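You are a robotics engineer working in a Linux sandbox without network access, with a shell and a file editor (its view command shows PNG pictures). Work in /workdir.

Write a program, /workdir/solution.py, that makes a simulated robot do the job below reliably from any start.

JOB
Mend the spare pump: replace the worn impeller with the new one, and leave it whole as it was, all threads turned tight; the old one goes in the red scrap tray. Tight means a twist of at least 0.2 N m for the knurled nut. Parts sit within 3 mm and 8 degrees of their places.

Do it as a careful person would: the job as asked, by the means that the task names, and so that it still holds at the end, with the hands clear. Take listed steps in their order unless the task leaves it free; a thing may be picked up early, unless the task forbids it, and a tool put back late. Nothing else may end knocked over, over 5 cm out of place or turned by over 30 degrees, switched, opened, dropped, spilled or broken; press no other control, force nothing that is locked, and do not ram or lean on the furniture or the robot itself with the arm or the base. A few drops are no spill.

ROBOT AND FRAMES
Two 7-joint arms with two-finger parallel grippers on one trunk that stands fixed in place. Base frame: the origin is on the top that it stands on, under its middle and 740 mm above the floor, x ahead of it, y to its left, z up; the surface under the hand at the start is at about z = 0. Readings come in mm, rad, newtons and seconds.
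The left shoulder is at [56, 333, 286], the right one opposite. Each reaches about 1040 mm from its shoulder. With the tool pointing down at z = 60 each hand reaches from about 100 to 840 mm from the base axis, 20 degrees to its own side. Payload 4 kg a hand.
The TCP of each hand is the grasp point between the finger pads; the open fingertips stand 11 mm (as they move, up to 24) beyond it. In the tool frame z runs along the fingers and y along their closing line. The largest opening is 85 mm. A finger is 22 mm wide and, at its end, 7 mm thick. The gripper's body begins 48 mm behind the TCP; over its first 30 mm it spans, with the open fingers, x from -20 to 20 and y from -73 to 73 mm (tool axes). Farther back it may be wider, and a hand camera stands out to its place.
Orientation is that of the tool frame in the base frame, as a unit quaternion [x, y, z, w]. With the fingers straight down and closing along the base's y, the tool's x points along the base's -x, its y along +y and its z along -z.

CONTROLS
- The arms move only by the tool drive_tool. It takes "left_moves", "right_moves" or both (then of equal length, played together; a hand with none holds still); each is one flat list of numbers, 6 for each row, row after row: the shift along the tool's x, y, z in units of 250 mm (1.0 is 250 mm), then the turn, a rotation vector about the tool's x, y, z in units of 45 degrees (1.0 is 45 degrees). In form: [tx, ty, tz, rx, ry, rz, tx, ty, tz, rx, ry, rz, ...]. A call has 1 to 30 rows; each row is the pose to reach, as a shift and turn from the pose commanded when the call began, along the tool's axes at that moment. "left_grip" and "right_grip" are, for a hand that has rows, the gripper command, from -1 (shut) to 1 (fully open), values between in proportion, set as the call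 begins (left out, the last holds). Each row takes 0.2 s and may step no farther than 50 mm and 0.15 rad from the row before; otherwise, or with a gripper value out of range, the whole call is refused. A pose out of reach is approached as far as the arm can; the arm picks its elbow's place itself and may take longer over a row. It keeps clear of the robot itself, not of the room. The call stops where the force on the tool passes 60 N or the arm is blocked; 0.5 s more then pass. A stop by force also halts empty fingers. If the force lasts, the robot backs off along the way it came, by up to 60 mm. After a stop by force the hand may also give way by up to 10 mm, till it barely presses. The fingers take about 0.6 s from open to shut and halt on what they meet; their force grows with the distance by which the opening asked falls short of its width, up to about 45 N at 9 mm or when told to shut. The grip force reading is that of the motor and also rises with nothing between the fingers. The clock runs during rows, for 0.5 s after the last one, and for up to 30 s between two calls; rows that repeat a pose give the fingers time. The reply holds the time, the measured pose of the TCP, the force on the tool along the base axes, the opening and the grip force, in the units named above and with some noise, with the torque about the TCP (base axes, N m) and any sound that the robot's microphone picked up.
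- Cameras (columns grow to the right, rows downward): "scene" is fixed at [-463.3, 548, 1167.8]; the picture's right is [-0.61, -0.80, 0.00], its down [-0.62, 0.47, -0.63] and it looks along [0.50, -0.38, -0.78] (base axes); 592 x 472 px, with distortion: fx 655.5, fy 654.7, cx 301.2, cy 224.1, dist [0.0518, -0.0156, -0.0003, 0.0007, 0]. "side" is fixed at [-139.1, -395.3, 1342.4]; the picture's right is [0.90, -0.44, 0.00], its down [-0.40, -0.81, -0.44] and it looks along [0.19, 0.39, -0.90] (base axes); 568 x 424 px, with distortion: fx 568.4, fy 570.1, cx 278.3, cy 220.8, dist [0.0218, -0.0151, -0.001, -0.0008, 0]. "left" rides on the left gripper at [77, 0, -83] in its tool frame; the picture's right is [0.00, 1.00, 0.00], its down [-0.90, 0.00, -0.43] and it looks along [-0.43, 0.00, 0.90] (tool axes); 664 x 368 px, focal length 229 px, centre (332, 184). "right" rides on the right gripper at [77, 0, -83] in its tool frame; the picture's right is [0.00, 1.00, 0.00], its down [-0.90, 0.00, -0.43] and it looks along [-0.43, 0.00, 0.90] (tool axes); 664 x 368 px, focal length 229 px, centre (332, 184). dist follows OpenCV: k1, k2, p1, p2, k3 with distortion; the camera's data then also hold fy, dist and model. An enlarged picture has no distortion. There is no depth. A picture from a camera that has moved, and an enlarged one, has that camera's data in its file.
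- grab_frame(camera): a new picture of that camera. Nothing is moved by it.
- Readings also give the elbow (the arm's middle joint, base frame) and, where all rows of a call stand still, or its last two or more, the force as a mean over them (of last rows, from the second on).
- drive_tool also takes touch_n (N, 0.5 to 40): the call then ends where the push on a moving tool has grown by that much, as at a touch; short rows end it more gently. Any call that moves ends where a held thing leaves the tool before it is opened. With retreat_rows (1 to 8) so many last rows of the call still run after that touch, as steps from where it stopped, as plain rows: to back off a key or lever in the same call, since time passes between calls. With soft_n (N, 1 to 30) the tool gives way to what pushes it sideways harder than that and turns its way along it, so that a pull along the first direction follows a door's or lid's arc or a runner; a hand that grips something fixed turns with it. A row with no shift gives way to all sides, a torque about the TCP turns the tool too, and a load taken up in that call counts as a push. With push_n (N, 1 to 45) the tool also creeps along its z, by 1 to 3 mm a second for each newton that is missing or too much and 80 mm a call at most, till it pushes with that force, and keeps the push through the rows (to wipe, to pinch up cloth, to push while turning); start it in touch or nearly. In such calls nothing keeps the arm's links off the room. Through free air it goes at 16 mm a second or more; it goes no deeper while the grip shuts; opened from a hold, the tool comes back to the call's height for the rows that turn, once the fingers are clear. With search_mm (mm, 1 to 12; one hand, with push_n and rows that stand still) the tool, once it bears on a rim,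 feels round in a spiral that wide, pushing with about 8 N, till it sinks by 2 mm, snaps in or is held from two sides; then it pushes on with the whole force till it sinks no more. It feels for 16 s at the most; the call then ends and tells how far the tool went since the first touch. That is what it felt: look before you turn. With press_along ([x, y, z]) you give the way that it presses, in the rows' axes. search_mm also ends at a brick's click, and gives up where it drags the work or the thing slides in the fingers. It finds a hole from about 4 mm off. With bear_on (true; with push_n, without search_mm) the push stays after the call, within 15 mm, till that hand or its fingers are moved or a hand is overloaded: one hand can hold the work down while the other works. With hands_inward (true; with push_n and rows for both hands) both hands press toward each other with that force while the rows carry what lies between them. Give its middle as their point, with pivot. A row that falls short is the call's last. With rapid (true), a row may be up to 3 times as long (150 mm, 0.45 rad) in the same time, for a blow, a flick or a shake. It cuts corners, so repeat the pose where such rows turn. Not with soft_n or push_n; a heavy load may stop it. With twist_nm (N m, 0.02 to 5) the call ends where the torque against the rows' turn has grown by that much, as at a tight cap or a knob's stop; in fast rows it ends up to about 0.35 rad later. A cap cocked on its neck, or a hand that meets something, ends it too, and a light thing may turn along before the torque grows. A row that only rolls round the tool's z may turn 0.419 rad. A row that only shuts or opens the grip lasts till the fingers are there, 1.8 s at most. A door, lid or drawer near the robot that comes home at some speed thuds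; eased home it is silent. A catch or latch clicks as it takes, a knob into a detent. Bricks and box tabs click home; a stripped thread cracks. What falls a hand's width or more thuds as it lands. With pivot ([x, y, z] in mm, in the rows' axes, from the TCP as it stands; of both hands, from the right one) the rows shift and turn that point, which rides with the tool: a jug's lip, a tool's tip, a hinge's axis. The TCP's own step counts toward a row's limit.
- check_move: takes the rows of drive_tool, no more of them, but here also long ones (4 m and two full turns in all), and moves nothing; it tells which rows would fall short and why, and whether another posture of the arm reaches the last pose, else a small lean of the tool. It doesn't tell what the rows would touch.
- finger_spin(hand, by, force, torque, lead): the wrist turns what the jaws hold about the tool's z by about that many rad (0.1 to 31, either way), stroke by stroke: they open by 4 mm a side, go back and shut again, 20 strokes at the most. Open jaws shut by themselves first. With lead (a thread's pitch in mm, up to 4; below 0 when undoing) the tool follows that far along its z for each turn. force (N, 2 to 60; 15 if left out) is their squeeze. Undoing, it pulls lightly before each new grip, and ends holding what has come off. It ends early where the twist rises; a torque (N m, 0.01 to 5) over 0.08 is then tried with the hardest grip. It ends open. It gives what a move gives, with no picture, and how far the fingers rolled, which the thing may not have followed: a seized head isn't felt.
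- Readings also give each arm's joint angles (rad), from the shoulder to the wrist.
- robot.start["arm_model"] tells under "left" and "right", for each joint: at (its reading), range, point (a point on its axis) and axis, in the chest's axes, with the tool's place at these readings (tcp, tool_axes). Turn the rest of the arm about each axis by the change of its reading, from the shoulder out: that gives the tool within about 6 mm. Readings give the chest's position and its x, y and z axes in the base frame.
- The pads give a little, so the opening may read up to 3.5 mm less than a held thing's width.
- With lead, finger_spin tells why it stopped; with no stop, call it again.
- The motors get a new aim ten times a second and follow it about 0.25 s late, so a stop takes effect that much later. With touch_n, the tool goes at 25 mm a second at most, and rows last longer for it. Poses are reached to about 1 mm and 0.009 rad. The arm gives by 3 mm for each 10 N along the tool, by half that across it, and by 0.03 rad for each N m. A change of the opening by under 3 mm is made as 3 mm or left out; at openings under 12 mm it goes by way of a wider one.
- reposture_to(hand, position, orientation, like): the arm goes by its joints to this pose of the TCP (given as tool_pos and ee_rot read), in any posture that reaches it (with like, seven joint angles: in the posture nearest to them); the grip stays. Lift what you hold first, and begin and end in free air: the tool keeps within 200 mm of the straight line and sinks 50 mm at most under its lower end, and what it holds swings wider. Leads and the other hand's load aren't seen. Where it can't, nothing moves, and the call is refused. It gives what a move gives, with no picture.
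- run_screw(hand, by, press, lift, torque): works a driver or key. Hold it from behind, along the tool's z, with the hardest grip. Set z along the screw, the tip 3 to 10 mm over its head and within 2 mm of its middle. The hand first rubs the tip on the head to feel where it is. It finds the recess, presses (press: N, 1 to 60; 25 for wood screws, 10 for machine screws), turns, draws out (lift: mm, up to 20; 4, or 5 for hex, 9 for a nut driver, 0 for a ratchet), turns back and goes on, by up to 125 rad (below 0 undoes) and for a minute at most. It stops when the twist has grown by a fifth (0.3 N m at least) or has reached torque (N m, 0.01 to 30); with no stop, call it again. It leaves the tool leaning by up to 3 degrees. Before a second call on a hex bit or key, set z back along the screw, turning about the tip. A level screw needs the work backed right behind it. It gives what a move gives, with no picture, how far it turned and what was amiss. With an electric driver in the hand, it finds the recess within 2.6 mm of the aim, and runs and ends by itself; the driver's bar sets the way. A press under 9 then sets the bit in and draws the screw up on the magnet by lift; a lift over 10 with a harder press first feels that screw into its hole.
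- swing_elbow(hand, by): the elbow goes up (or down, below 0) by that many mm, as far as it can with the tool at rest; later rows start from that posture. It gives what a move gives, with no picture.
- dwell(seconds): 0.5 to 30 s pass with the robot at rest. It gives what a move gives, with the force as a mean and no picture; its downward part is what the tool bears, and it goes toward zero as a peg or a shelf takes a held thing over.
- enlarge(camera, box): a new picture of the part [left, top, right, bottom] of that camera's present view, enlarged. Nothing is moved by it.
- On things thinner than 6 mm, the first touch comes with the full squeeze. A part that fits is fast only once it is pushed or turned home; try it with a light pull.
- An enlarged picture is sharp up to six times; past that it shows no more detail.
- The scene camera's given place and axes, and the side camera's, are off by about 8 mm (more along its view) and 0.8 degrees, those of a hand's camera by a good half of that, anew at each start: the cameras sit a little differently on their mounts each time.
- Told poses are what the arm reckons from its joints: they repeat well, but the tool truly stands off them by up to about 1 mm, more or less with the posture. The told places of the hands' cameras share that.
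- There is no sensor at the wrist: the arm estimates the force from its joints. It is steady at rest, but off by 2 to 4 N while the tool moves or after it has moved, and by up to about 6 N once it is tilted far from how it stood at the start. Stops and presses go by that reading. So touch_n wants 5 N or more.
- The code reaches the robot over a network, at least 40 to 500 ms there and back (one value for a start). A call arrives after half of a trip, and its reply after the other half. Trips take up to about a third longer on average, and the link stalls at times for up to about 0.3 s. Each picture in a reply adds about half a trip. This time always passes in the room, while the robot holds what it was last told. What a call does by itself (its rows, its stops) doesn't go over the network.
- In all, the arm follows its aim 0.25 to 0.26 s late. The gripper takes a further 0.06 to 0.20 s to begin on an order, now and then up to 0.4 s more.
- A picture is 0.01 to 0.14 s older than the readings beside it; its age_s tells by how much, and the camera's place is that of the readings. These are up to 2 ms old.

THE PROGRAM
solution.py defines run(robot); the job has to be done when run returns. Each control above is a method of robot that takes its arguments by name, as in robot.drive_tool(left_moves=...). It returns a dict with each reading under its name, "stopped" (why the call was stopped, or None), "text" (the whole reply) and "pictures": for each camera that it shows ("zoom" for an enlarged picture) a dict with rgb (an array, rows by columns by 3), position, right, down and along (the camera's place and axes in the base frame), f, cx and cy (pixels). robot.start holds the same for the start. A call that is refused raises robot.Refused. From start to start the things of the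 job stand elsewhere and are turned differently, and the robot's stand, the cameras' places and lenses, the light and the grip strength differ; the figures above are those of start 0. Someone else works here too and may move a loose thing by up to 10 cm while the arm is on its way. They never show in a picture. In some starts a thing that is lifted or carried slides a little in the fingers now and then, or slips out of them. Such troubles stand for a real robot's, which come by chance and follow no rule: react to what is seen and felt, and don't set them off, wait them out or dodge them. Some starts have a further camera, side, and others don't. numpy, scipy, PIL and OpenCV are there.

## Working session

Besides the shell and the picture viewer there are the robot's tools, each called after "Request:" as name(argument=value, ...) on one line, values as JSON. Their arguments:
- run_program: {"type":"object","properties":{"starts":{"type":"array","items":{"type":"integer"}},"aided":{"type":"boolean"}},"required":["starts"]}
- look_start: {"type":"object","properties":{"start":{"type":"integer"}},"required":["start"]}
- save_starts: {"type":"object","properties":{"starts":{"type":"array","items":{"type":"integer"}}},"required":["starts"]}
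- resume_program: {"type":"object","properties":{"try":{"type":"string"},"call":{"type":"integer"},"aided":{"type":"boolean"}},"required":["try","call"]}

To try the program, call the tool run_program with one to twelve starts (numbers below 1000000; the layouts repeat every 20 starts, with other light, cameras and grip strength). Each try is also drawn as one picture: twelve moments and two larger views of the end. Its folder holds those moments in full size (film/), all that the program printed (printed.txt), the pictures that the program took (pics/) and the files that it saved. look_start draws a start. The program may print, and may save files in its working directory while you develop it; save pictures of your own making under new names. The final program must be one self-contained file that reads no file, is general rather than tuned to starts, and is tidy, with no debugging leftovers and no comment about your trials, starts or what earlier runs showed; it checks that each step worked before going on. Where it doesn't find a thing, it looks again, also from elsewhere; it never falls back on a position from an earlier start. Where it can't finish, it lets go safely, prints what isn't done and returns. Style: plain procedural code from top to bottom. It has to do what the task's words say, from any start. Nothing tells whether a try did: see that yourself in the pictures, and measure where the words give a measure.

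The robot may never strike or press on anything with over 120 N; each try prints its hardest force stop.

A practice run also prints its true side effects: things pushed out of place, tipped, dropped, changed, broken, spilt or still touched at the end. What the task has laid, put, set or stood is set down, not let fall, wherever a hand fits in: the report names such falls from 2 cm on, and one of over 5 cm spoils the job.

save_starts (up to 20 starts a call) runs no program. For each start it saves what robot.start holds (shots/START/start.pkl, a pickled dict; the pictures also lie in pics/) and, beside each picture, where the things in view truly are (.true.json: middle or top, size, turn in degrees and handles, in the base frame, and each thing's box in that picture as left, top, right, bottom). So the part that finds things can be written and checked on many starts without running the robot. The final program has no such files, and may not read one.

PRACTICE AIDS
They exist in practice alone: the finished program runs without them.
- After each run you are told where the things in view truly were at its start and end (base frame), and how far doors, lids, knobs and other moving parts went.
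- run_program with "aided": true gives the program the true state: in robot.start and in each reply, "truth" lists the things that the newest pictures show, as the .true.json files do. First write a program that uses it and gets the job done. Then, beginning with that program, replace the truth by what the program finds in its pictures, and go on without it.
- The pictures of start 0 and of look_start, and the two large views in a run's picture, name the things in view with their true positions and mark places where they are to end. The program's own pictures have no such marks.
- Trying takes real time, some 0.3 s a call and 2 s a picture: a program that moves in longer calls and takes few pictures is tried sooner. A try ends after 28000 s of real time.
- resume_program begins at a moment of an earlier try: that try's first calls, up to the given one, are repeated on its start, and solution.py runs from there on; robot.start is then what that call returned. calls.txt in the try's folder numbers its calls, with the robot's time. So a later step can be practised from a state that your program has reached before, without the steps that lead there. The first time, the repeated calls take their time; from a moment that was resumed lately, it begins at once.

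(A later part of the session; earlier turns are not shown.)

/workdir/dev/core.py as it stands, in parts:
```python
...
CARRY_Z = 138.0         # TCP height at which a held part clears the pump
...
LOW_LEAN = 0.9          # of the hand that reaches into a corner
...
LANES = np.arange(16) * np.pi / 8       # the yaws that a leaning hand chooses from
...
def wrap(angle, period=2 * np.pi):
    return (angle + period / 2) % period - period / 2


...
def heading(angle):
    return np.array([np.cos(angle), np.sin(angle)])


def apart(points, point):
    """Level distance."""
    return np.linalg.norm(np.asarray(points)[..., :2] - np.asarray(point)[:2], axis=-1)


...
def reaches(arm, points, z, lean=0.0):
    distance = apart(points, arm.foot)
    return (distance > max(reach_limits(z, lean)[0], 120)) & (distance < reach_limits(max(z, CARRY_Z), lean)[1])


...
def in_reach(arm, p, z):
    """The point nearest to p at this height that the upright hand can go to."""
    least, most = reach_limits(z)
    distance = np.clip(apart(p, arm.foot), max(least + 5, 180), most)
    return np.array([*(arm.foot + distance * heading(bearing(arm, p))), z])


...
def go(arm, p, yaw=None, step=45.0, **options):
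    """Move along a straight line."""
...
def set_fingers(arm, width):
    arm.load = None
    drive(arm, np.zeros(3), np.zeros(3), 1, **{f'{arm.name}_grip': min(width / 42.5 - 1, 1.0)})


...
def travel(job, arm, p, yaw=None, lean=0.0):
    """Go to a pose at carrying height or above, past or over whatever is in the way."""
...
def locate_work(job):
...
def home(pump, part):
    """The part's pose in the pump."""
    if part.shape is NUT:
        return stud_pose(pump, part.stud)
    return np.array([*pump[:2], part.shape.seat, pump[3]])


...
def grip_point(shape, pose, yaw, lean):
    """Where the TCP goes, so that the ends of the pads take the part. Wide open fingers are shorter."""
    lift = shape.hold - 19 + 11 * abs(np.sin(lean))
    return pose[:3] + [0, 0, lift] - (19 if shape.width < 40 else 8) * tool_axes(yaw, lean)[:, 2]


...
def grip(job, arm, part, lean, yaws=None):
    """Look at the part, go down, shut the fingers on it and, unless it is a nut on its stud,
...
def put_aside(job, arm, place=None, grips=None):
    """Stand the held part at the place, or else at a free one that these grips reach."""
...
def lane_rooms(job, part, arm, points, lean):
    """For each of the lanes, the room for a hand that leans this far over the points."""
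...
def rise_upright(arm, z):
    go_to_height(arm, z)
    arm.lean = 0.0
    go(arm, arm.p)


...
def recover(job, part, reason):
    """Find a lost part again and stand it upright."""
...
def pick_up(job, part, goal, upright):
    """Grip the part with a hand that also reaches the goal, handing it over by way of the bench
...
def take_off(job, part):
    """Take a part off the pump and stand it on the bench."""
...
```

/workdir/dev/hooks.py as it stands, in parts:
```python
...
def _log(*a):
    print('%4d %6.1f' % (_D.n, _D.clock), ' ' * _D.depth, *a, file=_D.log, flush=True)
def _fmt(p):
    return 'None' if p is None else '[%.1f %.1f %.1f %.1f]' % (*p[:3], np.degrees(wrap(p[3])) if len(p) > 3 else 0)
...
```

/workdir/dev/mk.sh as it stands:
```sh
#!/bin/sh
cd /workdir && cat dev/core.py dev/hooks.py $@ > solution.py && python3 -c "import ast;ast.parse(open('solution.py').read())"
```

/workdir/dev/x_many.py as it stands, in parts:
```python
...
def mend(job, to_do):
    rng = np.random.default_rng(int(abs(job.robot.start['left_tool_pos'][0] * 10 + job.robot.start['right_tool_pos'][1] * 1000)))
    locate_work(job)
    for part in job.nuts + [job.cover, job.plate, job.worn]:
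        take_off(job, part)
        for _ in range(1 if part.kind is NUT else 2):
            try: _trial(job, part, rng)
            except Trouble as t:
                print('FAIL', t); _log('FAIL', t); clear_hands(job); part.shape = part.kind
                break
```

```bash
cd /workdir; dev/L 052_start192 0 200 220 'REFUSED\|fit nut' | head -120
```

```text
 0 0.0 ['[311.9 111.9 0.0 -157.5]', '[98.4 271.7 -0.0 -21.1]', '[236.0 203.1 56.0 0.0]']
 0 0.0 > recover knurled nut 
 1 522.2 . r - {'right_grip': -0.11} -> [308.0 55.7 344.9] y-122.8 F [0.9 1.2 0.2] T-0.04 w38.1 
 1 522.2 > locate knurled nut
 2 529.6 . r repos -> [139.7 244.2 345.3] y146.1 F [ 1.7 0.7 -0.4] T-0.10 w38.1 
 4 529.6 inspect knurled nut [ 98.4 271.7] 1 -> 0.97 0.0 [123.0 247.3 -0.0 -21.1] true [122.0 248.0 0.0 -157.0] 180 2s
 5 535.9 . r repos -> [163.2 217.9 137.5] y143.3 F [-0.3 -0.4 0.2] T-0.02 w38.1 
 7 539.9 . r repos -> [168.8 267.3 137.8] y-156.5 F [-0.1 -0.3 0.0] T-0.04 w38.1 
 8 539.9 inspect knurled nut [123.0 247.3] 3 -> 0.54 3.1 [122.1 247.9 -0.0 -21.1] true [122.0 248.0 0.0 -157.0] 180 2s
 9 546.1 . r repos -> [213.2 267.2 345.1] y-104.4 F [ 0.8 -0.5 -1.6] T-0.13 w38.1 
 12 553.1 . r repos -> [161.2 236.5 345.1] y16.0 F [ 0.9 -0.3 0.6] T-0.04 w38.1 
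 15 565.9 . r repos -> [244.5 214.3 344.8] y135.4 F [-0.5 0.2 1.6] T-0.03 w38.1 
 17 565.9 inspect knurled nut [209.1 249.9] 18 -> 0.13 1.6 [180.0 199.7 44.0 -30.5] true [237.0 203.0 56.0 0.0] 0 32s
 17 565.9 > turn_up knurled nut
 17 565.9 > free_place knurled nut 
 18 602.9 . r repos -> [324.2 39.2 345.0] y-125.5 F [-0.4 0.7 -0.1] T-0.19 w38.1 
 19 602.9 < free_place [324.0 40.0 0.0 0.0]
 19 602.9 > grip right knurled nut -0.2
 20 608.2 . r repos -> [125.1 247.4 137.9] y160.9 F [ 1.5 -0.9 0.5] T-0.07 w38.1 
 22 609.1 . r - {'right_grip': -0.11} -> [125.3 247.2 137.9] y160.9 F [ 1.5 -0.8 0.5] T-0.08 w38.1 
 24 614.4 . r drive [ 22.7 -0.4 108.9 0.0] {'touch_n': 10} -> [125.8 246.9 28.4] y160.9 F [-0.4 -0.4 4.0] T-0.08 w38.1 
 26 615.5 . r drive [ 0.8 -0.2 1.5 0.0] {'touch_n': 10} -> [126.0 247.4 28.1] y161.0 F [-1.2 -0.2 6.0] T-0.13 w38.1 
 27 616.4 . r drive [0.7 0.4 1.2 0.0] {'touch_n': 10} -> [126.2 248.2 27.9] y161.0 F [-1.9 0.7 7.3] T-0.05 w38.4 
 28 617.2 . r drive [0.8 1.2 1.0 0.0] {'touch_n': 10} -> [126.1 247.7 27.9] y161.1 F [-2.2 1.5 8.7] T-0.04 w38.4 
 29 618.0 . r drive [0.7 0.7 1.0 0.0] {'touch_n': 10} -> [125.9 247.5 27.9] y161.1 F [-2.2 1.9 9.9] T-0.03 w38.4 
 30 619.2 . r - {'right_grip': -1.0} -> [127.4 252.1 29.4] y161.2 F [-0.6 8.1 8.1] T-0.04 w25.3 
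 31 620.7 . r drive [ -4.0 -0.4 -19.6 0.2] {'touch_n': 18} -> [125.2 244.5 40.3] y161.0 F [-1.8 0.4 -2.9] T-0.16 w25.3 
 31 620.7 < grip True
 32 621.9 . r drive [-19.5 1.3 -95.7 -0.2] -> [127.8 245.1 139.5] y160.6 F [ 0.1 -0.5 -1.1] T-0.08 w25.3 
 33 622.9 . r drive [ 0.0 0.0 0.0 -0.0] -> [127.8 245.8 139.2] y160.6 F [ 0.1 -1.2 0.7] T-0.11 w25.3 {'right hand out of reach, approached as far as the arm can': 'row 2 (row 2: the arm would meet the other arm; short by
 34 630.0 . r repos -> [324.1 39.8 138.6] y-90.0 F [-0.3 1.6 0.5] T-0.11 w25.3 
 35 632.7 . r drive [-14.4 0.0 34.9 0.0] {'touch_n': 20} -> [324.2 25.3 104.2] y-90.1 F [ 1.5 1.3 -0.2] T0.08 w25.3 
 36 636.3 . r drive [-71.9 0.0 21.5 0.0] {'touch_n': 12} -> [324.3 25.1 28.7] y-90.2 F [ 0.0 -0.1 1.1] T-0.09 w25.3 
 37 637.9 . r drive [-24.0 -0.0 7.2 0.0] {'touch_n': 7} -> [324.0 25.6 25.9] y-90.0 F [ 1.3 -0.5 2.7] T-0.01 w25.3 STOP5 touch
 38 638.9 . r - {'right_grip': -0.11} -> [324.1 25.3 26.3] y-90.0 F [ 0.9 -0.8 3.5] T-0.05 w38.4 
 39 641.4 . r drive [ -0.5 0.0 -45.0 0.0] {'touch_n': 15} -> [323.9 -17.7 38.4] y-90.0 F [ 1.0 0.4 -0.2] T0.08 w38.4 
 40 642.7 . r drive [ 95.0 0.0 -28.4 0.0] -> [323.2 -18.3 137.3] y-90.0 F [ 1.1 0.3 -0.1] T0.09 w38.4 
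 41 646.1 . r - -> [323.5 -19.4 136.3] y-90.0 F [-1.0 0.6 0.3] T-0.01 w38.4 
 41 646.1 < turn_up True
 42 647.7 . r - {'right_grip': -0.11} -> [324.2 -18.6 136.7] y-90.0 F [-1.3 0.1 0.2] T0.02 w38.4 
 42 647.7 > locate knurled nut
 43 650.4 . r repos -> [324.4 -17.8 345.5] y-90.0 F [ 1.3 -0.1 -1.2] T-0.10 w38.4 
 44 653.2 . r repos -> [352.7 81.1 344.7] y-125.5 F [0.8 0.1 0.8] T-0.09 w38.4 
 47 660.2 . r repos -> [274.1 44.6 344.7] y-5.0 F [0.1 0.1 0.8] T-0.18 w38.4 
 50 672.8 . r repos -> [344.7 -5.3 344.5] y114.4 F [-0.5 0.3 -0.1] T-0.09 w38.4 
 52 672.8 inspect knurled nut [324.0 40.0] 1 -> 0.47 0.7 [322.7 44.6 -0.0 -7.7] true [323.0 44.0 -5.0 -91.0] 90 6s
 53 691.0 . r repos -> [272.9 48.9 344.6] y-4.7 F [1.0 0.1 0.2] T-0.11 w38.4 
 54 693.6 . r repos -> [273.0 48.9 138.0] y-4.8 F [ 0.4 -0.1 1.8] T-0.04 w38.4 
 56 697.5 . r repos -> [301.2 89.3 137.8] y-64.8 F [-0.8 -0.3 -0.5] T-0.09 w38.4 
 57 697.5 inspect knurled nut [322.7 44.6] 3 -> 0.80 1.6 [322.9 45.0 2.0 88.8] true [323.0 44.0 -5.0 -91.0] 90 2s
 57 697.5 > turn_up knurled nut
 57 697.5 > free_place knurled nut 
 58 708.4 . r repos -> [324.0 40.2 344.9] y-125.7 F [-0.4 0.0 -2.4] T-0.06 w38.4 
 59 708.4 < free_place [324.0 40.0 0.0 0.0]
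 59 708.4 > grip right knurled nut -0.2
 60 710.9 . r repos -> [322.6 48.5 137.5] y-91.2 F [ 0.2 -0.1 0.9] T-0.13 w38.4 
 62 711.8 . r - {'right_grip': -0.11} -> [322.9 48.5 137.9] y-91.3 F [ 0.1 -0.2 0.6] T-0.13 w38.4 
 64 716.9 . r drive [ 21.7 0.6 102.2 0.0] {'touch_n': 10} -> [323.6 49.5 33.2] y-91.3 F [ 0.4 -0.4 0.5] T-0.14 w38.4 
 66 718.0 . r drive [ 0.6 -0.0 -0.4 0.0] {'touch_n': 10} -> [323.6 49.6 33.4] y-91.3 F [ 0.5 -0.3 0.6] T-0.13 w38.4 
 67 719.4 . r - {'right_grip': -1.0} -> [324.0 50.4 33.4] y-91.3 F [ 0.4 -1.2 -0.1] T-0.12 w25.6 
 68 720.8 . r drive [ -4.0 0.0 -19.6 0.0] {'touch_n': 18} -> [323.6 49.8 54.0] y-91.3 F [-0.2 0.4 -1.4] T-0.17 w25.6 
 68 720.8 < grip True
 69 721.9 . r drive [-16.8 0.0 -82.8 0.0] -> [323.5 49.9 138.9] y-91.3 F [ 0.0 0.9 -0.3] T-0.06 w25.6 
 70 722.9 . r - -> [324.0 50.1 138.6] y-91.1 F [-0.7 -1.0 -1.5] T-0.21 w25.6 
 71 723.9 . r repos -> [324.3 40.0 138.1] y-90.2 F [-0.7 0.3 -0.1] T-0.10 w25.6 
 72 726.7 . r drive [-14.4 0.0 33.7 0.0] {'touch_n': 20} -> [324.0 25.3 105.0] y-90.1 F [-0.3 0.2 0.4] T-0.22 w25.3 
 73 729.9 . r drive [-61.9 0.0 18.5 0.0] {'touch_n': 12} -> [323.5 25.7 39.1] y-90.1 F [ 0.3 -0.9 2.2] T-0.07 w25.3 
 74 732.6 . r drive [-33.9 0.0 10.1 0.0] {'touch_n': 7} -> [323.6 26.2 25.2] y-89.9 F [0.5 0.2 3.1] T-0.04 w25.3 STOP11 touch
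 75 733.8 . r - {'right_grip': -0.11} -> [323.8 26.2 25.6] y-89.9 F [0.5 0.3 3.2] T-0.01 w38.1 
 76 736.2 . r drive [ -0.7 -0.1 -45.0 -0.0] {'touch_n': 15} -> [323.3 -18.1 37.0] y-90.1 F [ 0.1 0.3 -0.3] T-0.14 w38.1 
 77 737.6 . r drive [ 95.7 0.0 -28.6 0.0] -> [323.4 -19.9 137.3] y-90.0 F [ 0.4 -1.2 0.1] T-0.07 w38.1 
 78 741.0 . r - -> [324.5 -19.7 136.6] y-89.8 F [ 0.2 0.8 -0.7] T-0.16 w38.1 
 78 741.0 < turn_up True
 79 742.6 . r - {'right_grip': -0.11} -> [324.5 -19.6 136.6] y-89.8 F [ 0.2 0.8 -0.7] T-0.14 w38.1 
 79 742.6 > locate knurled nut
 80 745.2 . r repos -> [323.4 -19.8 345.3] y-90.2 F [ 0.7 0.7 -0.8] T-0.12 w38.1 
 81 748.0 . r repos -> [353.4 80.6 345.1] y-125.2 F [-0.7 -0.5 0.1] T-0.06 w38.1 
 84 755.0 . r repos -> [273.9 44.9 345.0] y-5.2 F [ 0.7 -0.3 -0.5] T-0.12 w38.1 
 87 767.6 . r repos -> [344.3 -5.3 344.6] y114.3 F [-2.1 1.0 0.3] T-0.05 w38.1 
 89 767.6 inspect knurled nut [324.0 40.0] 1 -> 0.94 0.0 [324.3 44.5 -0.0 0.0] true [324.0 45.0 0.0 -134.0] 0 6s
 90 785.7 . r repos -> [274.4 48.7 344.9] y-5.0 F [0.1 0.3 0.5] T-0.10 w38.1 
 91 788.3 . r repos -> [274.1 48.7 137.9] y-5.0 F [0.3 1.0 1.4] T-0.05 w38.1 
 93 792.2 . r repos -> [303.3 89.8 137.6] y-64.8 F [-0.4 -0.6 -0.3] T-0.03 w38.1 
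 94 792.2 inspect knurled nut [324.3 44.5] 3 -> 0.88 0.0 [324.3 44.3 -0.0 0.0] true [324.0 45.0 0.0 -134.0] 0 2s
 94 792.2 > pick_up knurled nut [155.2 250.1 56.0 0.0] True
 94 792.2 > grip right knurled nut 0.0
 95 796.4 . r repos -> [324.4 43.9 138.4] y-47.9 F [-0.8 1.6 0.9] T-0.12 w38.1 
 97 797.3 . r - {'right_grip': -0.11} -> [324.3 44.1 138.2] y-48.1 F [-0.8 1.6 0.9] T-0.12 w38.1 
 99 802.5 . r drive [ 0.2 0.1 111.0 0.0] {'touch_n': 10} -> [324.1 44.2 26.8] y-47.9 F [ 0.8 -0.7 0.9] T0.03 w38.1 
 101 803.5 . r drive [-0.5 0.4 -0.2 0.0] {'touch_n': 10} -> [325.1 44.5 27.1] y-48.0 F [-0.2 -1.1 0.9] T-0.03 w38.1 
 102 804.7 . r - {'right_grip': -1.0} -> [324.6 44.4 26.9] y-48.0 F [-0.2 -1.3 1.2] T-0.03 w25.9 
 103 806.1 . r drive [ 0.0 0.0 -20.0 0.0] {'touch_n': 18} -> [324.7 44.9 47.7] y-47.9 F [-0.2 0.1 -2.0] T-0.15 w25.9 
 103 806.1 < grip True
 103 806.1 < pick_up right
 103 806.1 > free_place knurled nut 
 103 806.1 < free_place [308.0 52.0 0.0 0.0]
 103 806.1 > set_down right [308.0 52.0 0.0 0.0]
 104 807.5 . r drive [ 0.0 0.0 -91.0 0.0] -> [324.8 44.3 138.9] y-47.9 F [-1.3 -0.8 -1.9] T-0.23 w25.9 
 105 810.9 . r repos -> [307.7 52.2 138.4] y-97.3 F [0.1 0.0 0.1] T-0.17 w25.9 
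 106 810.9 > look_at_load right
 107 810.9 offset [0.6 0.1 -26.9 48.0]
 107 810.9 > lower right [308.0 52.0 0.0 0.0] 10.0
 108 815.9 . r drive [ 0.6 -0.1 101.1 0.0] {'touch_n': 10} -> [307.4 52.4 36.7] y-97.2 F [ 1.0 -0.5 2.0] T-0.11 w25.9 
 109 818.3 . r drive [ 0.0 0.0 15.0 0.0] {'touch_n': 6} -> [307.7 52.9 26.9] y-97.2 F [ 0.2 -1.6 1.1] T-0.04 w25.9 STOP8 touch
 109 818.3 < lower 2.4020294084436955e-05
 110 819.5 . r - {'right_grip': -0.11} -> [307.7 53.0 26.9] y-97.2 F [ 0.3 -1.2 0.7] T-0.06 w37.6 
 111 820.8 . r drive [ -0.2 -0.1 -111.1 0.0] -> [308.2 52.5 138.6] y-97.3 F [ 1.2 -0.4 0.0] T-0.16 w37.6 
 111 820.8 < set_down True
 112 821.8 . r - {'right_grip': (0.26)} -> [308.0 52.3 137.5] y-97.3 F [0.7 0.0 0.9] T-0.09 w53.6 
 113 824.4 . r repos -> [307.9 53.0 345.0] y-97.3 F [0.8 0.9 0.7] T-0.12 w53.6 
 114 826.7 . r repos -> [ 174.4 -154.0 469.6] y-122.8 F [-0.3 0.1 -1.2] T-0.15 w53.6 
 115 832.5 . r repos -> [ 164.7 -511.6 469.8] y120.3 F [0.8 0.6 0.1] T-0.05 w53.6 
```

View /workdir/runs/052_start192/film.png

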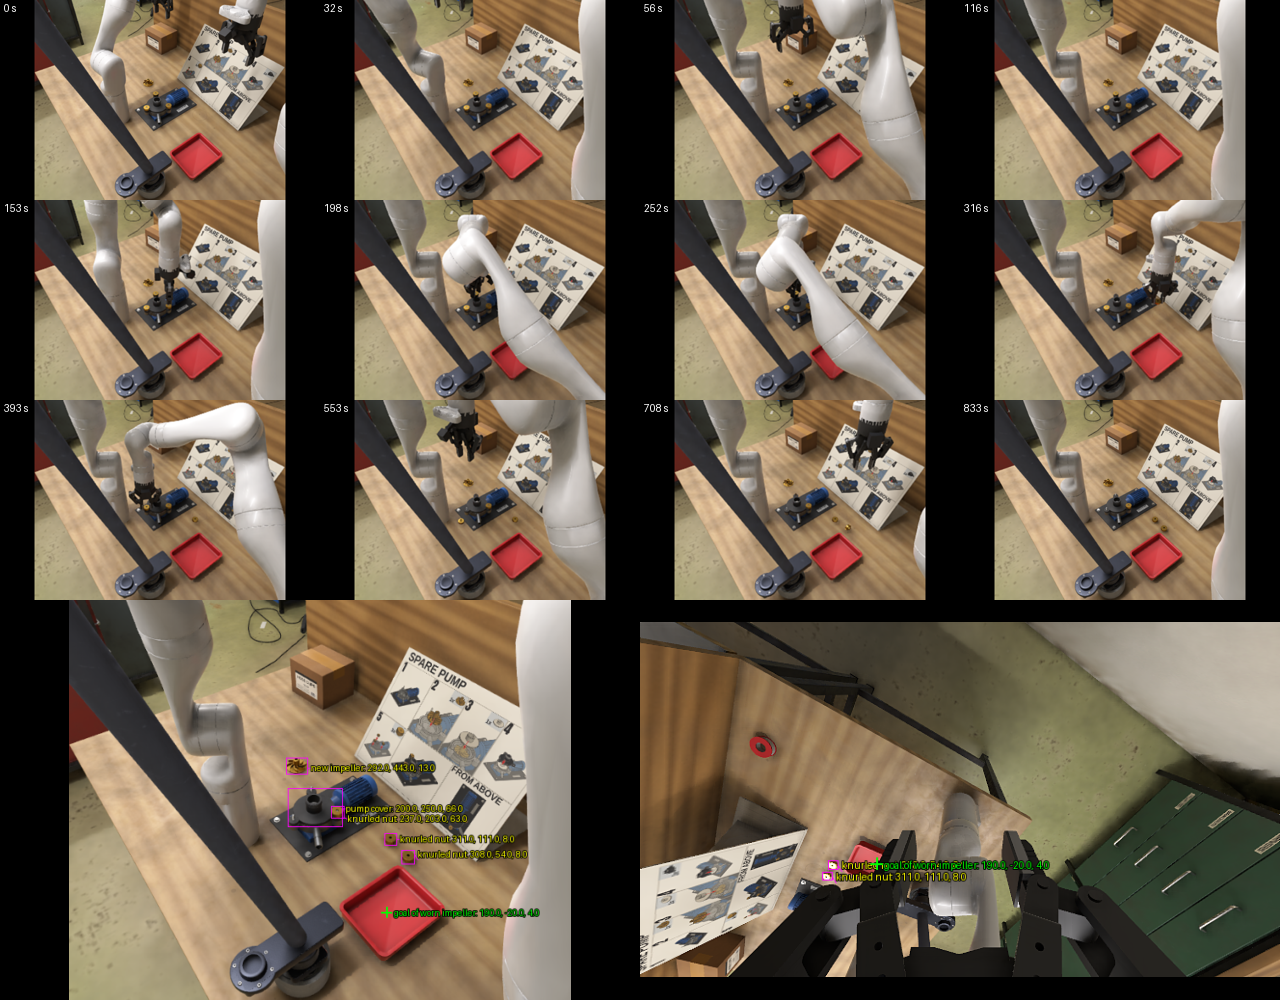

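```bash
cd /workdir/dev; cat > x_corner.py <<'E'
def _plant(job, part, target, upright):
    lanes = [(gap, arm, yaw) for arm in job.arms for gap, yaw in zip(lane_rooms(job, part, arm, target[:3], LOW_LEAN), LANES) if gap > 13]
    _log('LANES', [(round(g), a.name[0], round(np.degrees(wrap(y)))) for g, a, y in sorted(lanes, key=itemgetter(0), reverse=True)])
    if not lanes: return False
    _, arm, yaw = max(lanes, key=itemgetter(0))
    if not reaches(arm, part.pose, 27):
        a = pick_up(job, part, part.pose, False)
        put_aside(job, a, None, [(a, 0.0), (arm, 0.0)])
    if upright:
        y = LANES[lane_rooms(job, part, arm, part.pose[:3], LOW_LEAN).argmax()]
        travel(job, arm, [*part.pose[:2], CARRY_Z], y)
        grip(job, arm, part, LOW_LEAN, [y])
    else:
        grip(job, arm, part, 0.0)
    if not arm.load: return False
    rise_upright(arm, CARRY_Z)
    p = grip_point(part.shape, target, yaw, LOW_LEAN) + [0, 0, 5]
    back, up = np.array([*heading(yaw), 0]), np.array([0, 0, 1])
    start, mouth = p + 140 * back + 110 * up, p + 45 * back + 8 * up
    travel(job, arm, in_reach(arm, start, start[2]), yaw)
    arm.lean = LOW_LEAN
    all(go(arm, stop, touch_n=10) for stop in (start, mouth, p))
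    go(arm, arm.p + 2 * back)
    set_fingers(arm, part.shape.opening)
    part.pose = np.array([*(arm.p[:2] - 15 * back[:2]), 0, 0])
    _log('PLANTED', _fmt(part.pose))
    go(arm, arm.p + 35 * back + 8 * up, touch_n=15); go(arm, start, touch_n=15); rise_upright(arm, start[2])
    return True
def mend(job, to_do):
    rng = np.random.default_rng(int(abs(job.robot.start['left_tool_pos'][0] * 10 + job.robot.start['right_tool_pos'][1] * 1000)))
    locate_work(job)
    part, pump = job.nuts[0], job.pump.pose
    for q in job.parts: q.place = None
    take_off(job, part)
    near = min(job.arms, key=lambda a: apart(a.foot, pump))
    targets = [np.array([*(pump[:2] + r * heading(pump[3] + np.radians(a))), 4, 0]) for r, a in ((60, 300), (60, 60), (60, 180), (100, rng.choice([-28, 28])))]
    targets.append(np.array([*(near.foot + 72 * heading(-near.side * rng.uniform(0.3, 1.2))), 0, 0]))
    for k in rng.permutation(5):
        upright = bool(rng.integers(2))
        _log('TARGET', k, _fmt(targets[k]), upright)
        try:
            if not _plant(job, part, targets[k], upright):
                print('skip', k); continue
            recover(job, part, 'target %d' % k)
            for _ in range(4):
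                try:
                    put_aside(job, pick_up(job, part, home(pump, part), True)); break
                except Lost as lost: recover(job, part, lost)
        except Lost as lost:
            recover(job, part, lost)
E
cd ..; dev/mk.sh dev/x_corner.py
```

```text
(no output)
```

Request:
run_program(starts=[192,194], aided=true)

```text
start 192: the program ran to its end; ended at 1325 s after 585 calls; force stops 0; side effects: none; picture: runs/053_start192/film.png
truly, at the start (base frame, mm): new impeller middle [292.0, 443.0, 13.0], turned 56.0 degrees; wear plate middle [210.0, 250.0, 53.0], turned -90.0 degrees; pump cover middle [200.0, 250.0, 66.0], turned -90.0 degrees; knurled nut middle [237.0, 203.0, 63.0], turned -90.0 degrees; knurled nut middle [237.0, 297.0, 63.0], turned -90.0 degrees; knurled nut middle [156.0, 250.0, 63.0], turned -90.0 degrees; worn impeller middle [210.0, 250.0, 45.0], turned -90.0 degrees; red scrap tray top [190.0, -20.0, 4.0], turned -90.0 degrees; parts box middle [560.0, 690.0, 58.0], turned -85.0 degrees; leaflet middle [521.0, 168.0, 133.0], turned -93.0 degrees; scrap tray middle [190.0, -20.0, 15.0], turned -90.0 degrees
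truly, at the end (base frame, mm): new impeller middle [292.0, 443.0, 13.0], turned 56.0 degrees; wear plate middle [210.0, 250.0, 53.0], turned -90.0 degrees; pump cover middle [200.0, 250.0, 66.0], turned -90.0 degrees; knurled nut middle [237.0, 203.0, 63.0], turned -90.0 degrees; knurled nut middle [129.0, 247.0, 10.0], turned -174.0 degrees; knurled nut middle [156.0, 250.0, 63.0], turned -90.0 degrees; worn impeller middle [210.0, 250.0, 45.0], turned -90.0 degrees; red scrap tray top [190.0, -20.0, 4.0], turned -90.0 degrees
skip 1
Searching, since target 4.
Searching, since target 2.
Stopped: the knurled nut could not be picked up
Not done: open the pump; scrap the worn impeller; put in the new impeller; put back the wear plate and the cover; tighten the nuts
calls 484 clock 1325.0

start 194: the program ran to its end; ended at 605 s after 236 calls; force stops 0; side effects: none; picture: runs/053_start194/film.png
truly, at the start (base frame, mm): new impeller middle [266.0, 219.0, 13.0], turned -166.0 degrees; wear plate middle [210.0, 50.0, 53.0], turned -90.0 degrees; pump cover middle [200.0, 50.0, 66.0], turned -90.0 degrees; knurled nut middle [237.0, 3.0, 63.0], turned -90.0 degrees; knurled nut middle [237.0, 97.0, 63.0], turned -90.0 degrees; knurled nut middle [156.0, 50.0, 63.0], turned -90.0 degrees; worn impeller middle [210.0, 50.0, 45.0], turned -90.0 degrees; red scrap tray top [190.0, -220.0, 4.0], turned -90.0 degrees; leaflet middle [500.0, -39.0, 133.0], turned -99.0 degrees; parts box middle [560.0, 490.0, 58.0], turned -85.0 degrees; scrap tray middle [190.0, -220.0, 15.0], turned -90.0 degrees
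truly, at the end (base frame, mm): new impeller middle [266.0, 219.0, 13.0], turned -166.0 degrees; wear plate middle [210.0, 50.0, 53.0], turned -90.0 degrees; pump cover middle [200.0, 50.0, 66.0], turned -90.0 degrees; knurled nut middle [237.0, 3.0, 63.0], turned -90.0 degrees; knurled nut middle [256.0, -66.0, 8.0], turned 16.0 degrees; knurled nut middle [156.0, 50.0, 63.0], turned -91.0 degrees; worn impeller middle [210.0, 50.0, 45.0], turned -90.0 degrees; red scrap tray top [190.0, -220.0, 4.0], turned -90.0 degrees
Searching, since the knurled nut slipped out of the fingers.
Searching, since the knurled nut slipped out of the fingers.
Stopped: the right arm has no way to go
Not done: open the pump; scrap the worn impeller; put in the new impeller; put back the wear plate and the cover; tighten the nuts
calls 222 clock 605.1
```

```bash
cd /workdir; grep -n "TARGET\|LANES\|PLANTED\|draw_out\|turn_up\|< grip\|! \|inspect" runs/053_start192/log.txt | sed 's/  */ /g' | cut -c1-170; echo; grep -n "TARGET\|LANES\|PLANTED\|draw_out\|turn_up\|< grip\|! \|inspect" runs/053_start194/log.txt | sed 's/  */ /g' | cut -c1-170
```

```text
123: 77 190.7 < grip True
188: 134 325.5 TARGET 1 [239.4 301.7 4.0 0.0] True
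189: 134 325.5 LANES []
190: 134 325.5 TARGET 4 [93.0 266.0 0.0 0.0] True
191: 134 325.5 LANES [(52, 'r', -135), (35, 'r', -157), (22, 'r', -90)]
203: 145 344.0 < grip True
210: 151 358.2 PLANTED [-6.4 167.3 0.0 0.0]
229: 162 386.4 inspect knurled nut [ -6.4 167.3] 1 -> 0.75 0.0 [-14.8 109.6 -0.0 -0.0] true [-15.0 110.0 0.0 155.0] 180 4s
234: 168 414.1 inspect knurled nut [-14.8 109.6] 3 -> 0.65 3.1 [-14.7 109.7 -0.0 0.0] true [-15.0 110.0 0.0 155.0] 180 3s
235: 168 414.1 > turn_up knurled nut
252: 183 441.9 < grip True
264: 194 465.9 < turn_up True
270: 204 492.1 inspect knurled nut [292.0 112.0] 1 -> 0.94 0.0 [276.8 111.3 -0.0 0.0] true [276.0 112.0 0.0 -43.0] 0 6s
275: 211 526.4 inspect knurled nut [276.8 111.3] 3 -> 0.78 0.0 [276.7 111.5 -0.0 0.0] true [276.0 112.0 0.0 -43.0] 0 3s
287: 221 550.4 < grip True
307: 229 563.1 TARGET 2 [149.1 250.2 4.0 0.0] False
308: 229 563.1 LANES [(45, 'r', -157), (20, 'r', -135)]
317: 237 573.6 < grip True
326: 245 595.3 PLANTED [127.7 242.1 0.0 0.0]
342: 256 616.4 inspect knurled nut [127.7 242.1] 1 -> 0.48 0.7 [129.3 246.5 0.0 179.5] true [129.0 247.0 -4.0 -84.0] 40 4s
348: 260 629.0 inspect knurled nut [129.3 246.5] 3 -> 0.42 0.0 [134.6 240.9 4.0 0.0] true [129.0 247.0 -4.0 -84.0] 40 3s
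352: 269 655.1 inspect knurled nut [209.1 249.9] 18 -> 0.27 0.7 [133.6 245.0 12.0 177.1] true [129.0 247.0 -4.0 -84.0] 40 30s
358: 273 691.7 inspect knurled nut [133.6 245.0] 5 -> 0.28 1.6 [136.3 239.7 10.0 22.2] true [129.0 247.0 -4.0 -84.0] 40 3s
370: 276 699.1 inspect knurled nut [ 89.1 250.6] 1 -> 0.74 0.7 [129.3 246.8 0.0 176.3] true [129.0 247.0 -4.0 -84.0] 40 2s
376: 280 709.0 inspect knurled nut [129.3 246.8] 3 -> 0.28 1.6 [131.2 238.9 0.0 -115.7] true [129.0 247.0 -4.0 -84.0] 40 2s
380: 289 734.7 inspect knurled nut [309.1 249.3] 1 -> 0.19 1.6 [319.1 240.1 0.0 90.0] true [237.0 203.0 56.0 0.0] 0 5s
384: 298 765.7 inspect knurled nut [87.8 10.6] 1 -> 0.08 1.6 [144.6 -84.8 -0.0 87.0] true [237.0 203.0 56.0 0.0] 0 6s
391: 310 805.7 inspect knurled nut [ 90.5 490.6] 1 -> -0.08 1.6 [111.3 364.8 -0.0 -86.1] true [129.0 247.0 -4.0 -84.0] 40 6s
398: 322 840.7 inspect knurled nut [307.8 9.3] 1 -> 0.15 1.6 [205.6 35.5 -0.0 -87.6] true [237.0 203.0 56.0 0.0] 0 6s
404: 333 874.0 inspect knurled nut [310.5 489.3] 1 -> 0.28 0.0 [280.5 433.1 0.0 -0.0] true [156.0 250.0 56.0 0.0] 0 6s
409: 340 907.6 inspect knurled nut [280.5 433.1] 3 -> 0.27 0.7 [278.9 429.5 4.0 146.6] true [156.0 250.0 56.0 0.0] 0 3s
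414: 350 942.9 inspect knurled nut [509.1 248.2] 1 -> 0.21 1.6 [435.4 221.6 -0.0 -8.1] true [237.0 203.0 56.0 0.0] 0 6s
415: 350 942.9 inspect knurled nut [435.4 221.6] 3 -> 0.00 None None true None None 0s
419: 359 975.0 inspect knurled nut [507.8 8.2] 1 -> 0.01 1.6 [511.8 106.9 0.0 172.7] true [237.0 203.0 56.0 0.0] 0 6s
424: 369 1013.5 inspect knurled nut [510.5 488.2] 1 -> -0.11 1.6 [552.9 606.6 -0.0 93.9] true [237.0 203.0 56.0 0.0] 0 6s
445: 375 1033.4 inspect knurled nut [ 86.4 -229.4] 1 -> 0.18 1.6 [91.6 -351.9 0.0 -26.8] true [237.0 203.0 56.0 0.0] 0 2s
453: 388 1071.1 inspect knurled nut [ 91.8 730.6] 1 -> -0.20 1.6 [46.3 650.9 0.0 -179.3] true [129.0 247.0 -4.0 -84.0] 40 6s
461: 401 1110.9 inspect knurled nut [ 306.4 -230.7] 1 -> -0.13 1.6 [346.7 -327.2 0.0 -2.1] true [237.0 203.0 56.0 0.0] 0 6s
468: 413 1147.2 inspect knurled nut [311.8 729.3] 1 -> -0.14 1.6 [350.9 822.5 0.0 2.0] true [156.0 250.0 56.0 0.0] 0 6s
476: 426 1191.1 inspect knurled nut [ 506.4 -231.8] 1 -> -0.00 1.6 [572.0 -231.5 -0.0 151.0] true [237.0 203.0 56.0 0.0] 0 6s
482: 437 1228.1 inspect knurled nut [511.8 728.2] 1 -> 0.37 1.6 [592.1 758.3 0.0 -86.4] true [237.0 203.0 56.0 0.0] 0 5s
483: 437 1228.1 inspect knurled nut [592.1 758.3] 3 -> 0.00 None None true None None 0s
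498: 450 1258.8 < grip False
526: 463 1270.7 ! grip Barred('the right hand has no way to the knurled nut')
533: 466 1277.6 ! grip Barred('the right hand has no way to the knurled nut')
538: 466 1277.6 ! grip Barred('the right hand has no way to the knurled nut')
543: 466 1277.6 ! grip Barred('the right hand has no way to the knurled nut')
548: 466 1277.6 ! grip Barred('the right hand has no way to the knurled nut')
549: 466 1277.6 > draw_out knurled nut
557: 473 1296.5 < draw_out True
572: 473 1296.5 ! grip Barred('the right hand has no way to the knurled nut')
577: 473 1296.5 ! grip Barred('the right hand has no way to the knurled nut')
582: 473 1296.5 ! grip Barred('the right hand has no way to the knurled nut')
587: 473 1296.5 ! grip Barred('the right hand has no way to the knurled nut')
592: 473 1296.5 ! grip Barred('the right hand has no way to the knurled nut')
593: 473 1296.5 > draw_out knurled nut
601: 480 1309.2 < draw_out True
602: 480 1309.2 > draw_out knurled nut
603: 480 1309.2 < draw_out False
618: 480 1309.2 ! grip Barred('the right hand has no way to the knurled nut')
619: 480 1309.2 > draw_out knurled nut
620: 480 1309.2 < draw_out False
625: 480 1309.2 ! grip Barred('the right hand has no way to the knurled nut')
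626: 480 1309.2 > draw_out knurled nut
627: 480 1309.2 < draw_out False
632: 480 1309.2 ! grip Barred('the right hand has no way to the knurled nut')
633: 480 1309.2 ! pick_up Trouble('the knurled nut could not be picked up')

156: 99 232.8 < grip True
211: 153 353.8 ! set_down Lost('the knurled nut slipped out of the fingers')
218: 163 379.0 inspect knurled nut [216.5 -70.2] 1 -> 0.90 0.0 [224.3 -63.9 -0.0 -159.1] true [224.0 -65.0 0.0 109.0] 0 6s
222: 169 411.9 inspect knurled nut [224.3 -63.9] 3 -> 0.73 0.0 [224.2 -63.7 -0.0 -159.1] true [224.0 -65.0 0.0 109.0] 0 3s
223: 169 411.9 TARGET 3 [298.9 3.5 4.0 0.0] True
224: 169 411.9 LANES [(34, 'r', -90)]
241: 185 464.8 ! grip Lost('the knurled nut slipped out of the fingers')
249: 196 498.3 inspect knurled nut [225.4 -64.6] 1 -> 0.92 0.0 [224.1 -65.8 -0.0 -158.9] true [224.0 -65.0 0.0 107.0] 0 6s
253: 202 530.8 inspect knurled nut [224.1 -65.8] 3 -> 0.73 0.0 [223.9 -65.9 0.0 -158.9] true [224.0 -65.0 0.0 107.0] 0 3s
254: 202 530.8 TARGET 0 [240.6 -1.4 4.0 0.0] True
255: 202 530.8 LANES [(20, 'r', -67)]
268: 214 568.8 < grip True
288: 216 572.1 ! set_down Trouble('the right hand has no way to put the knurled nut down')
```

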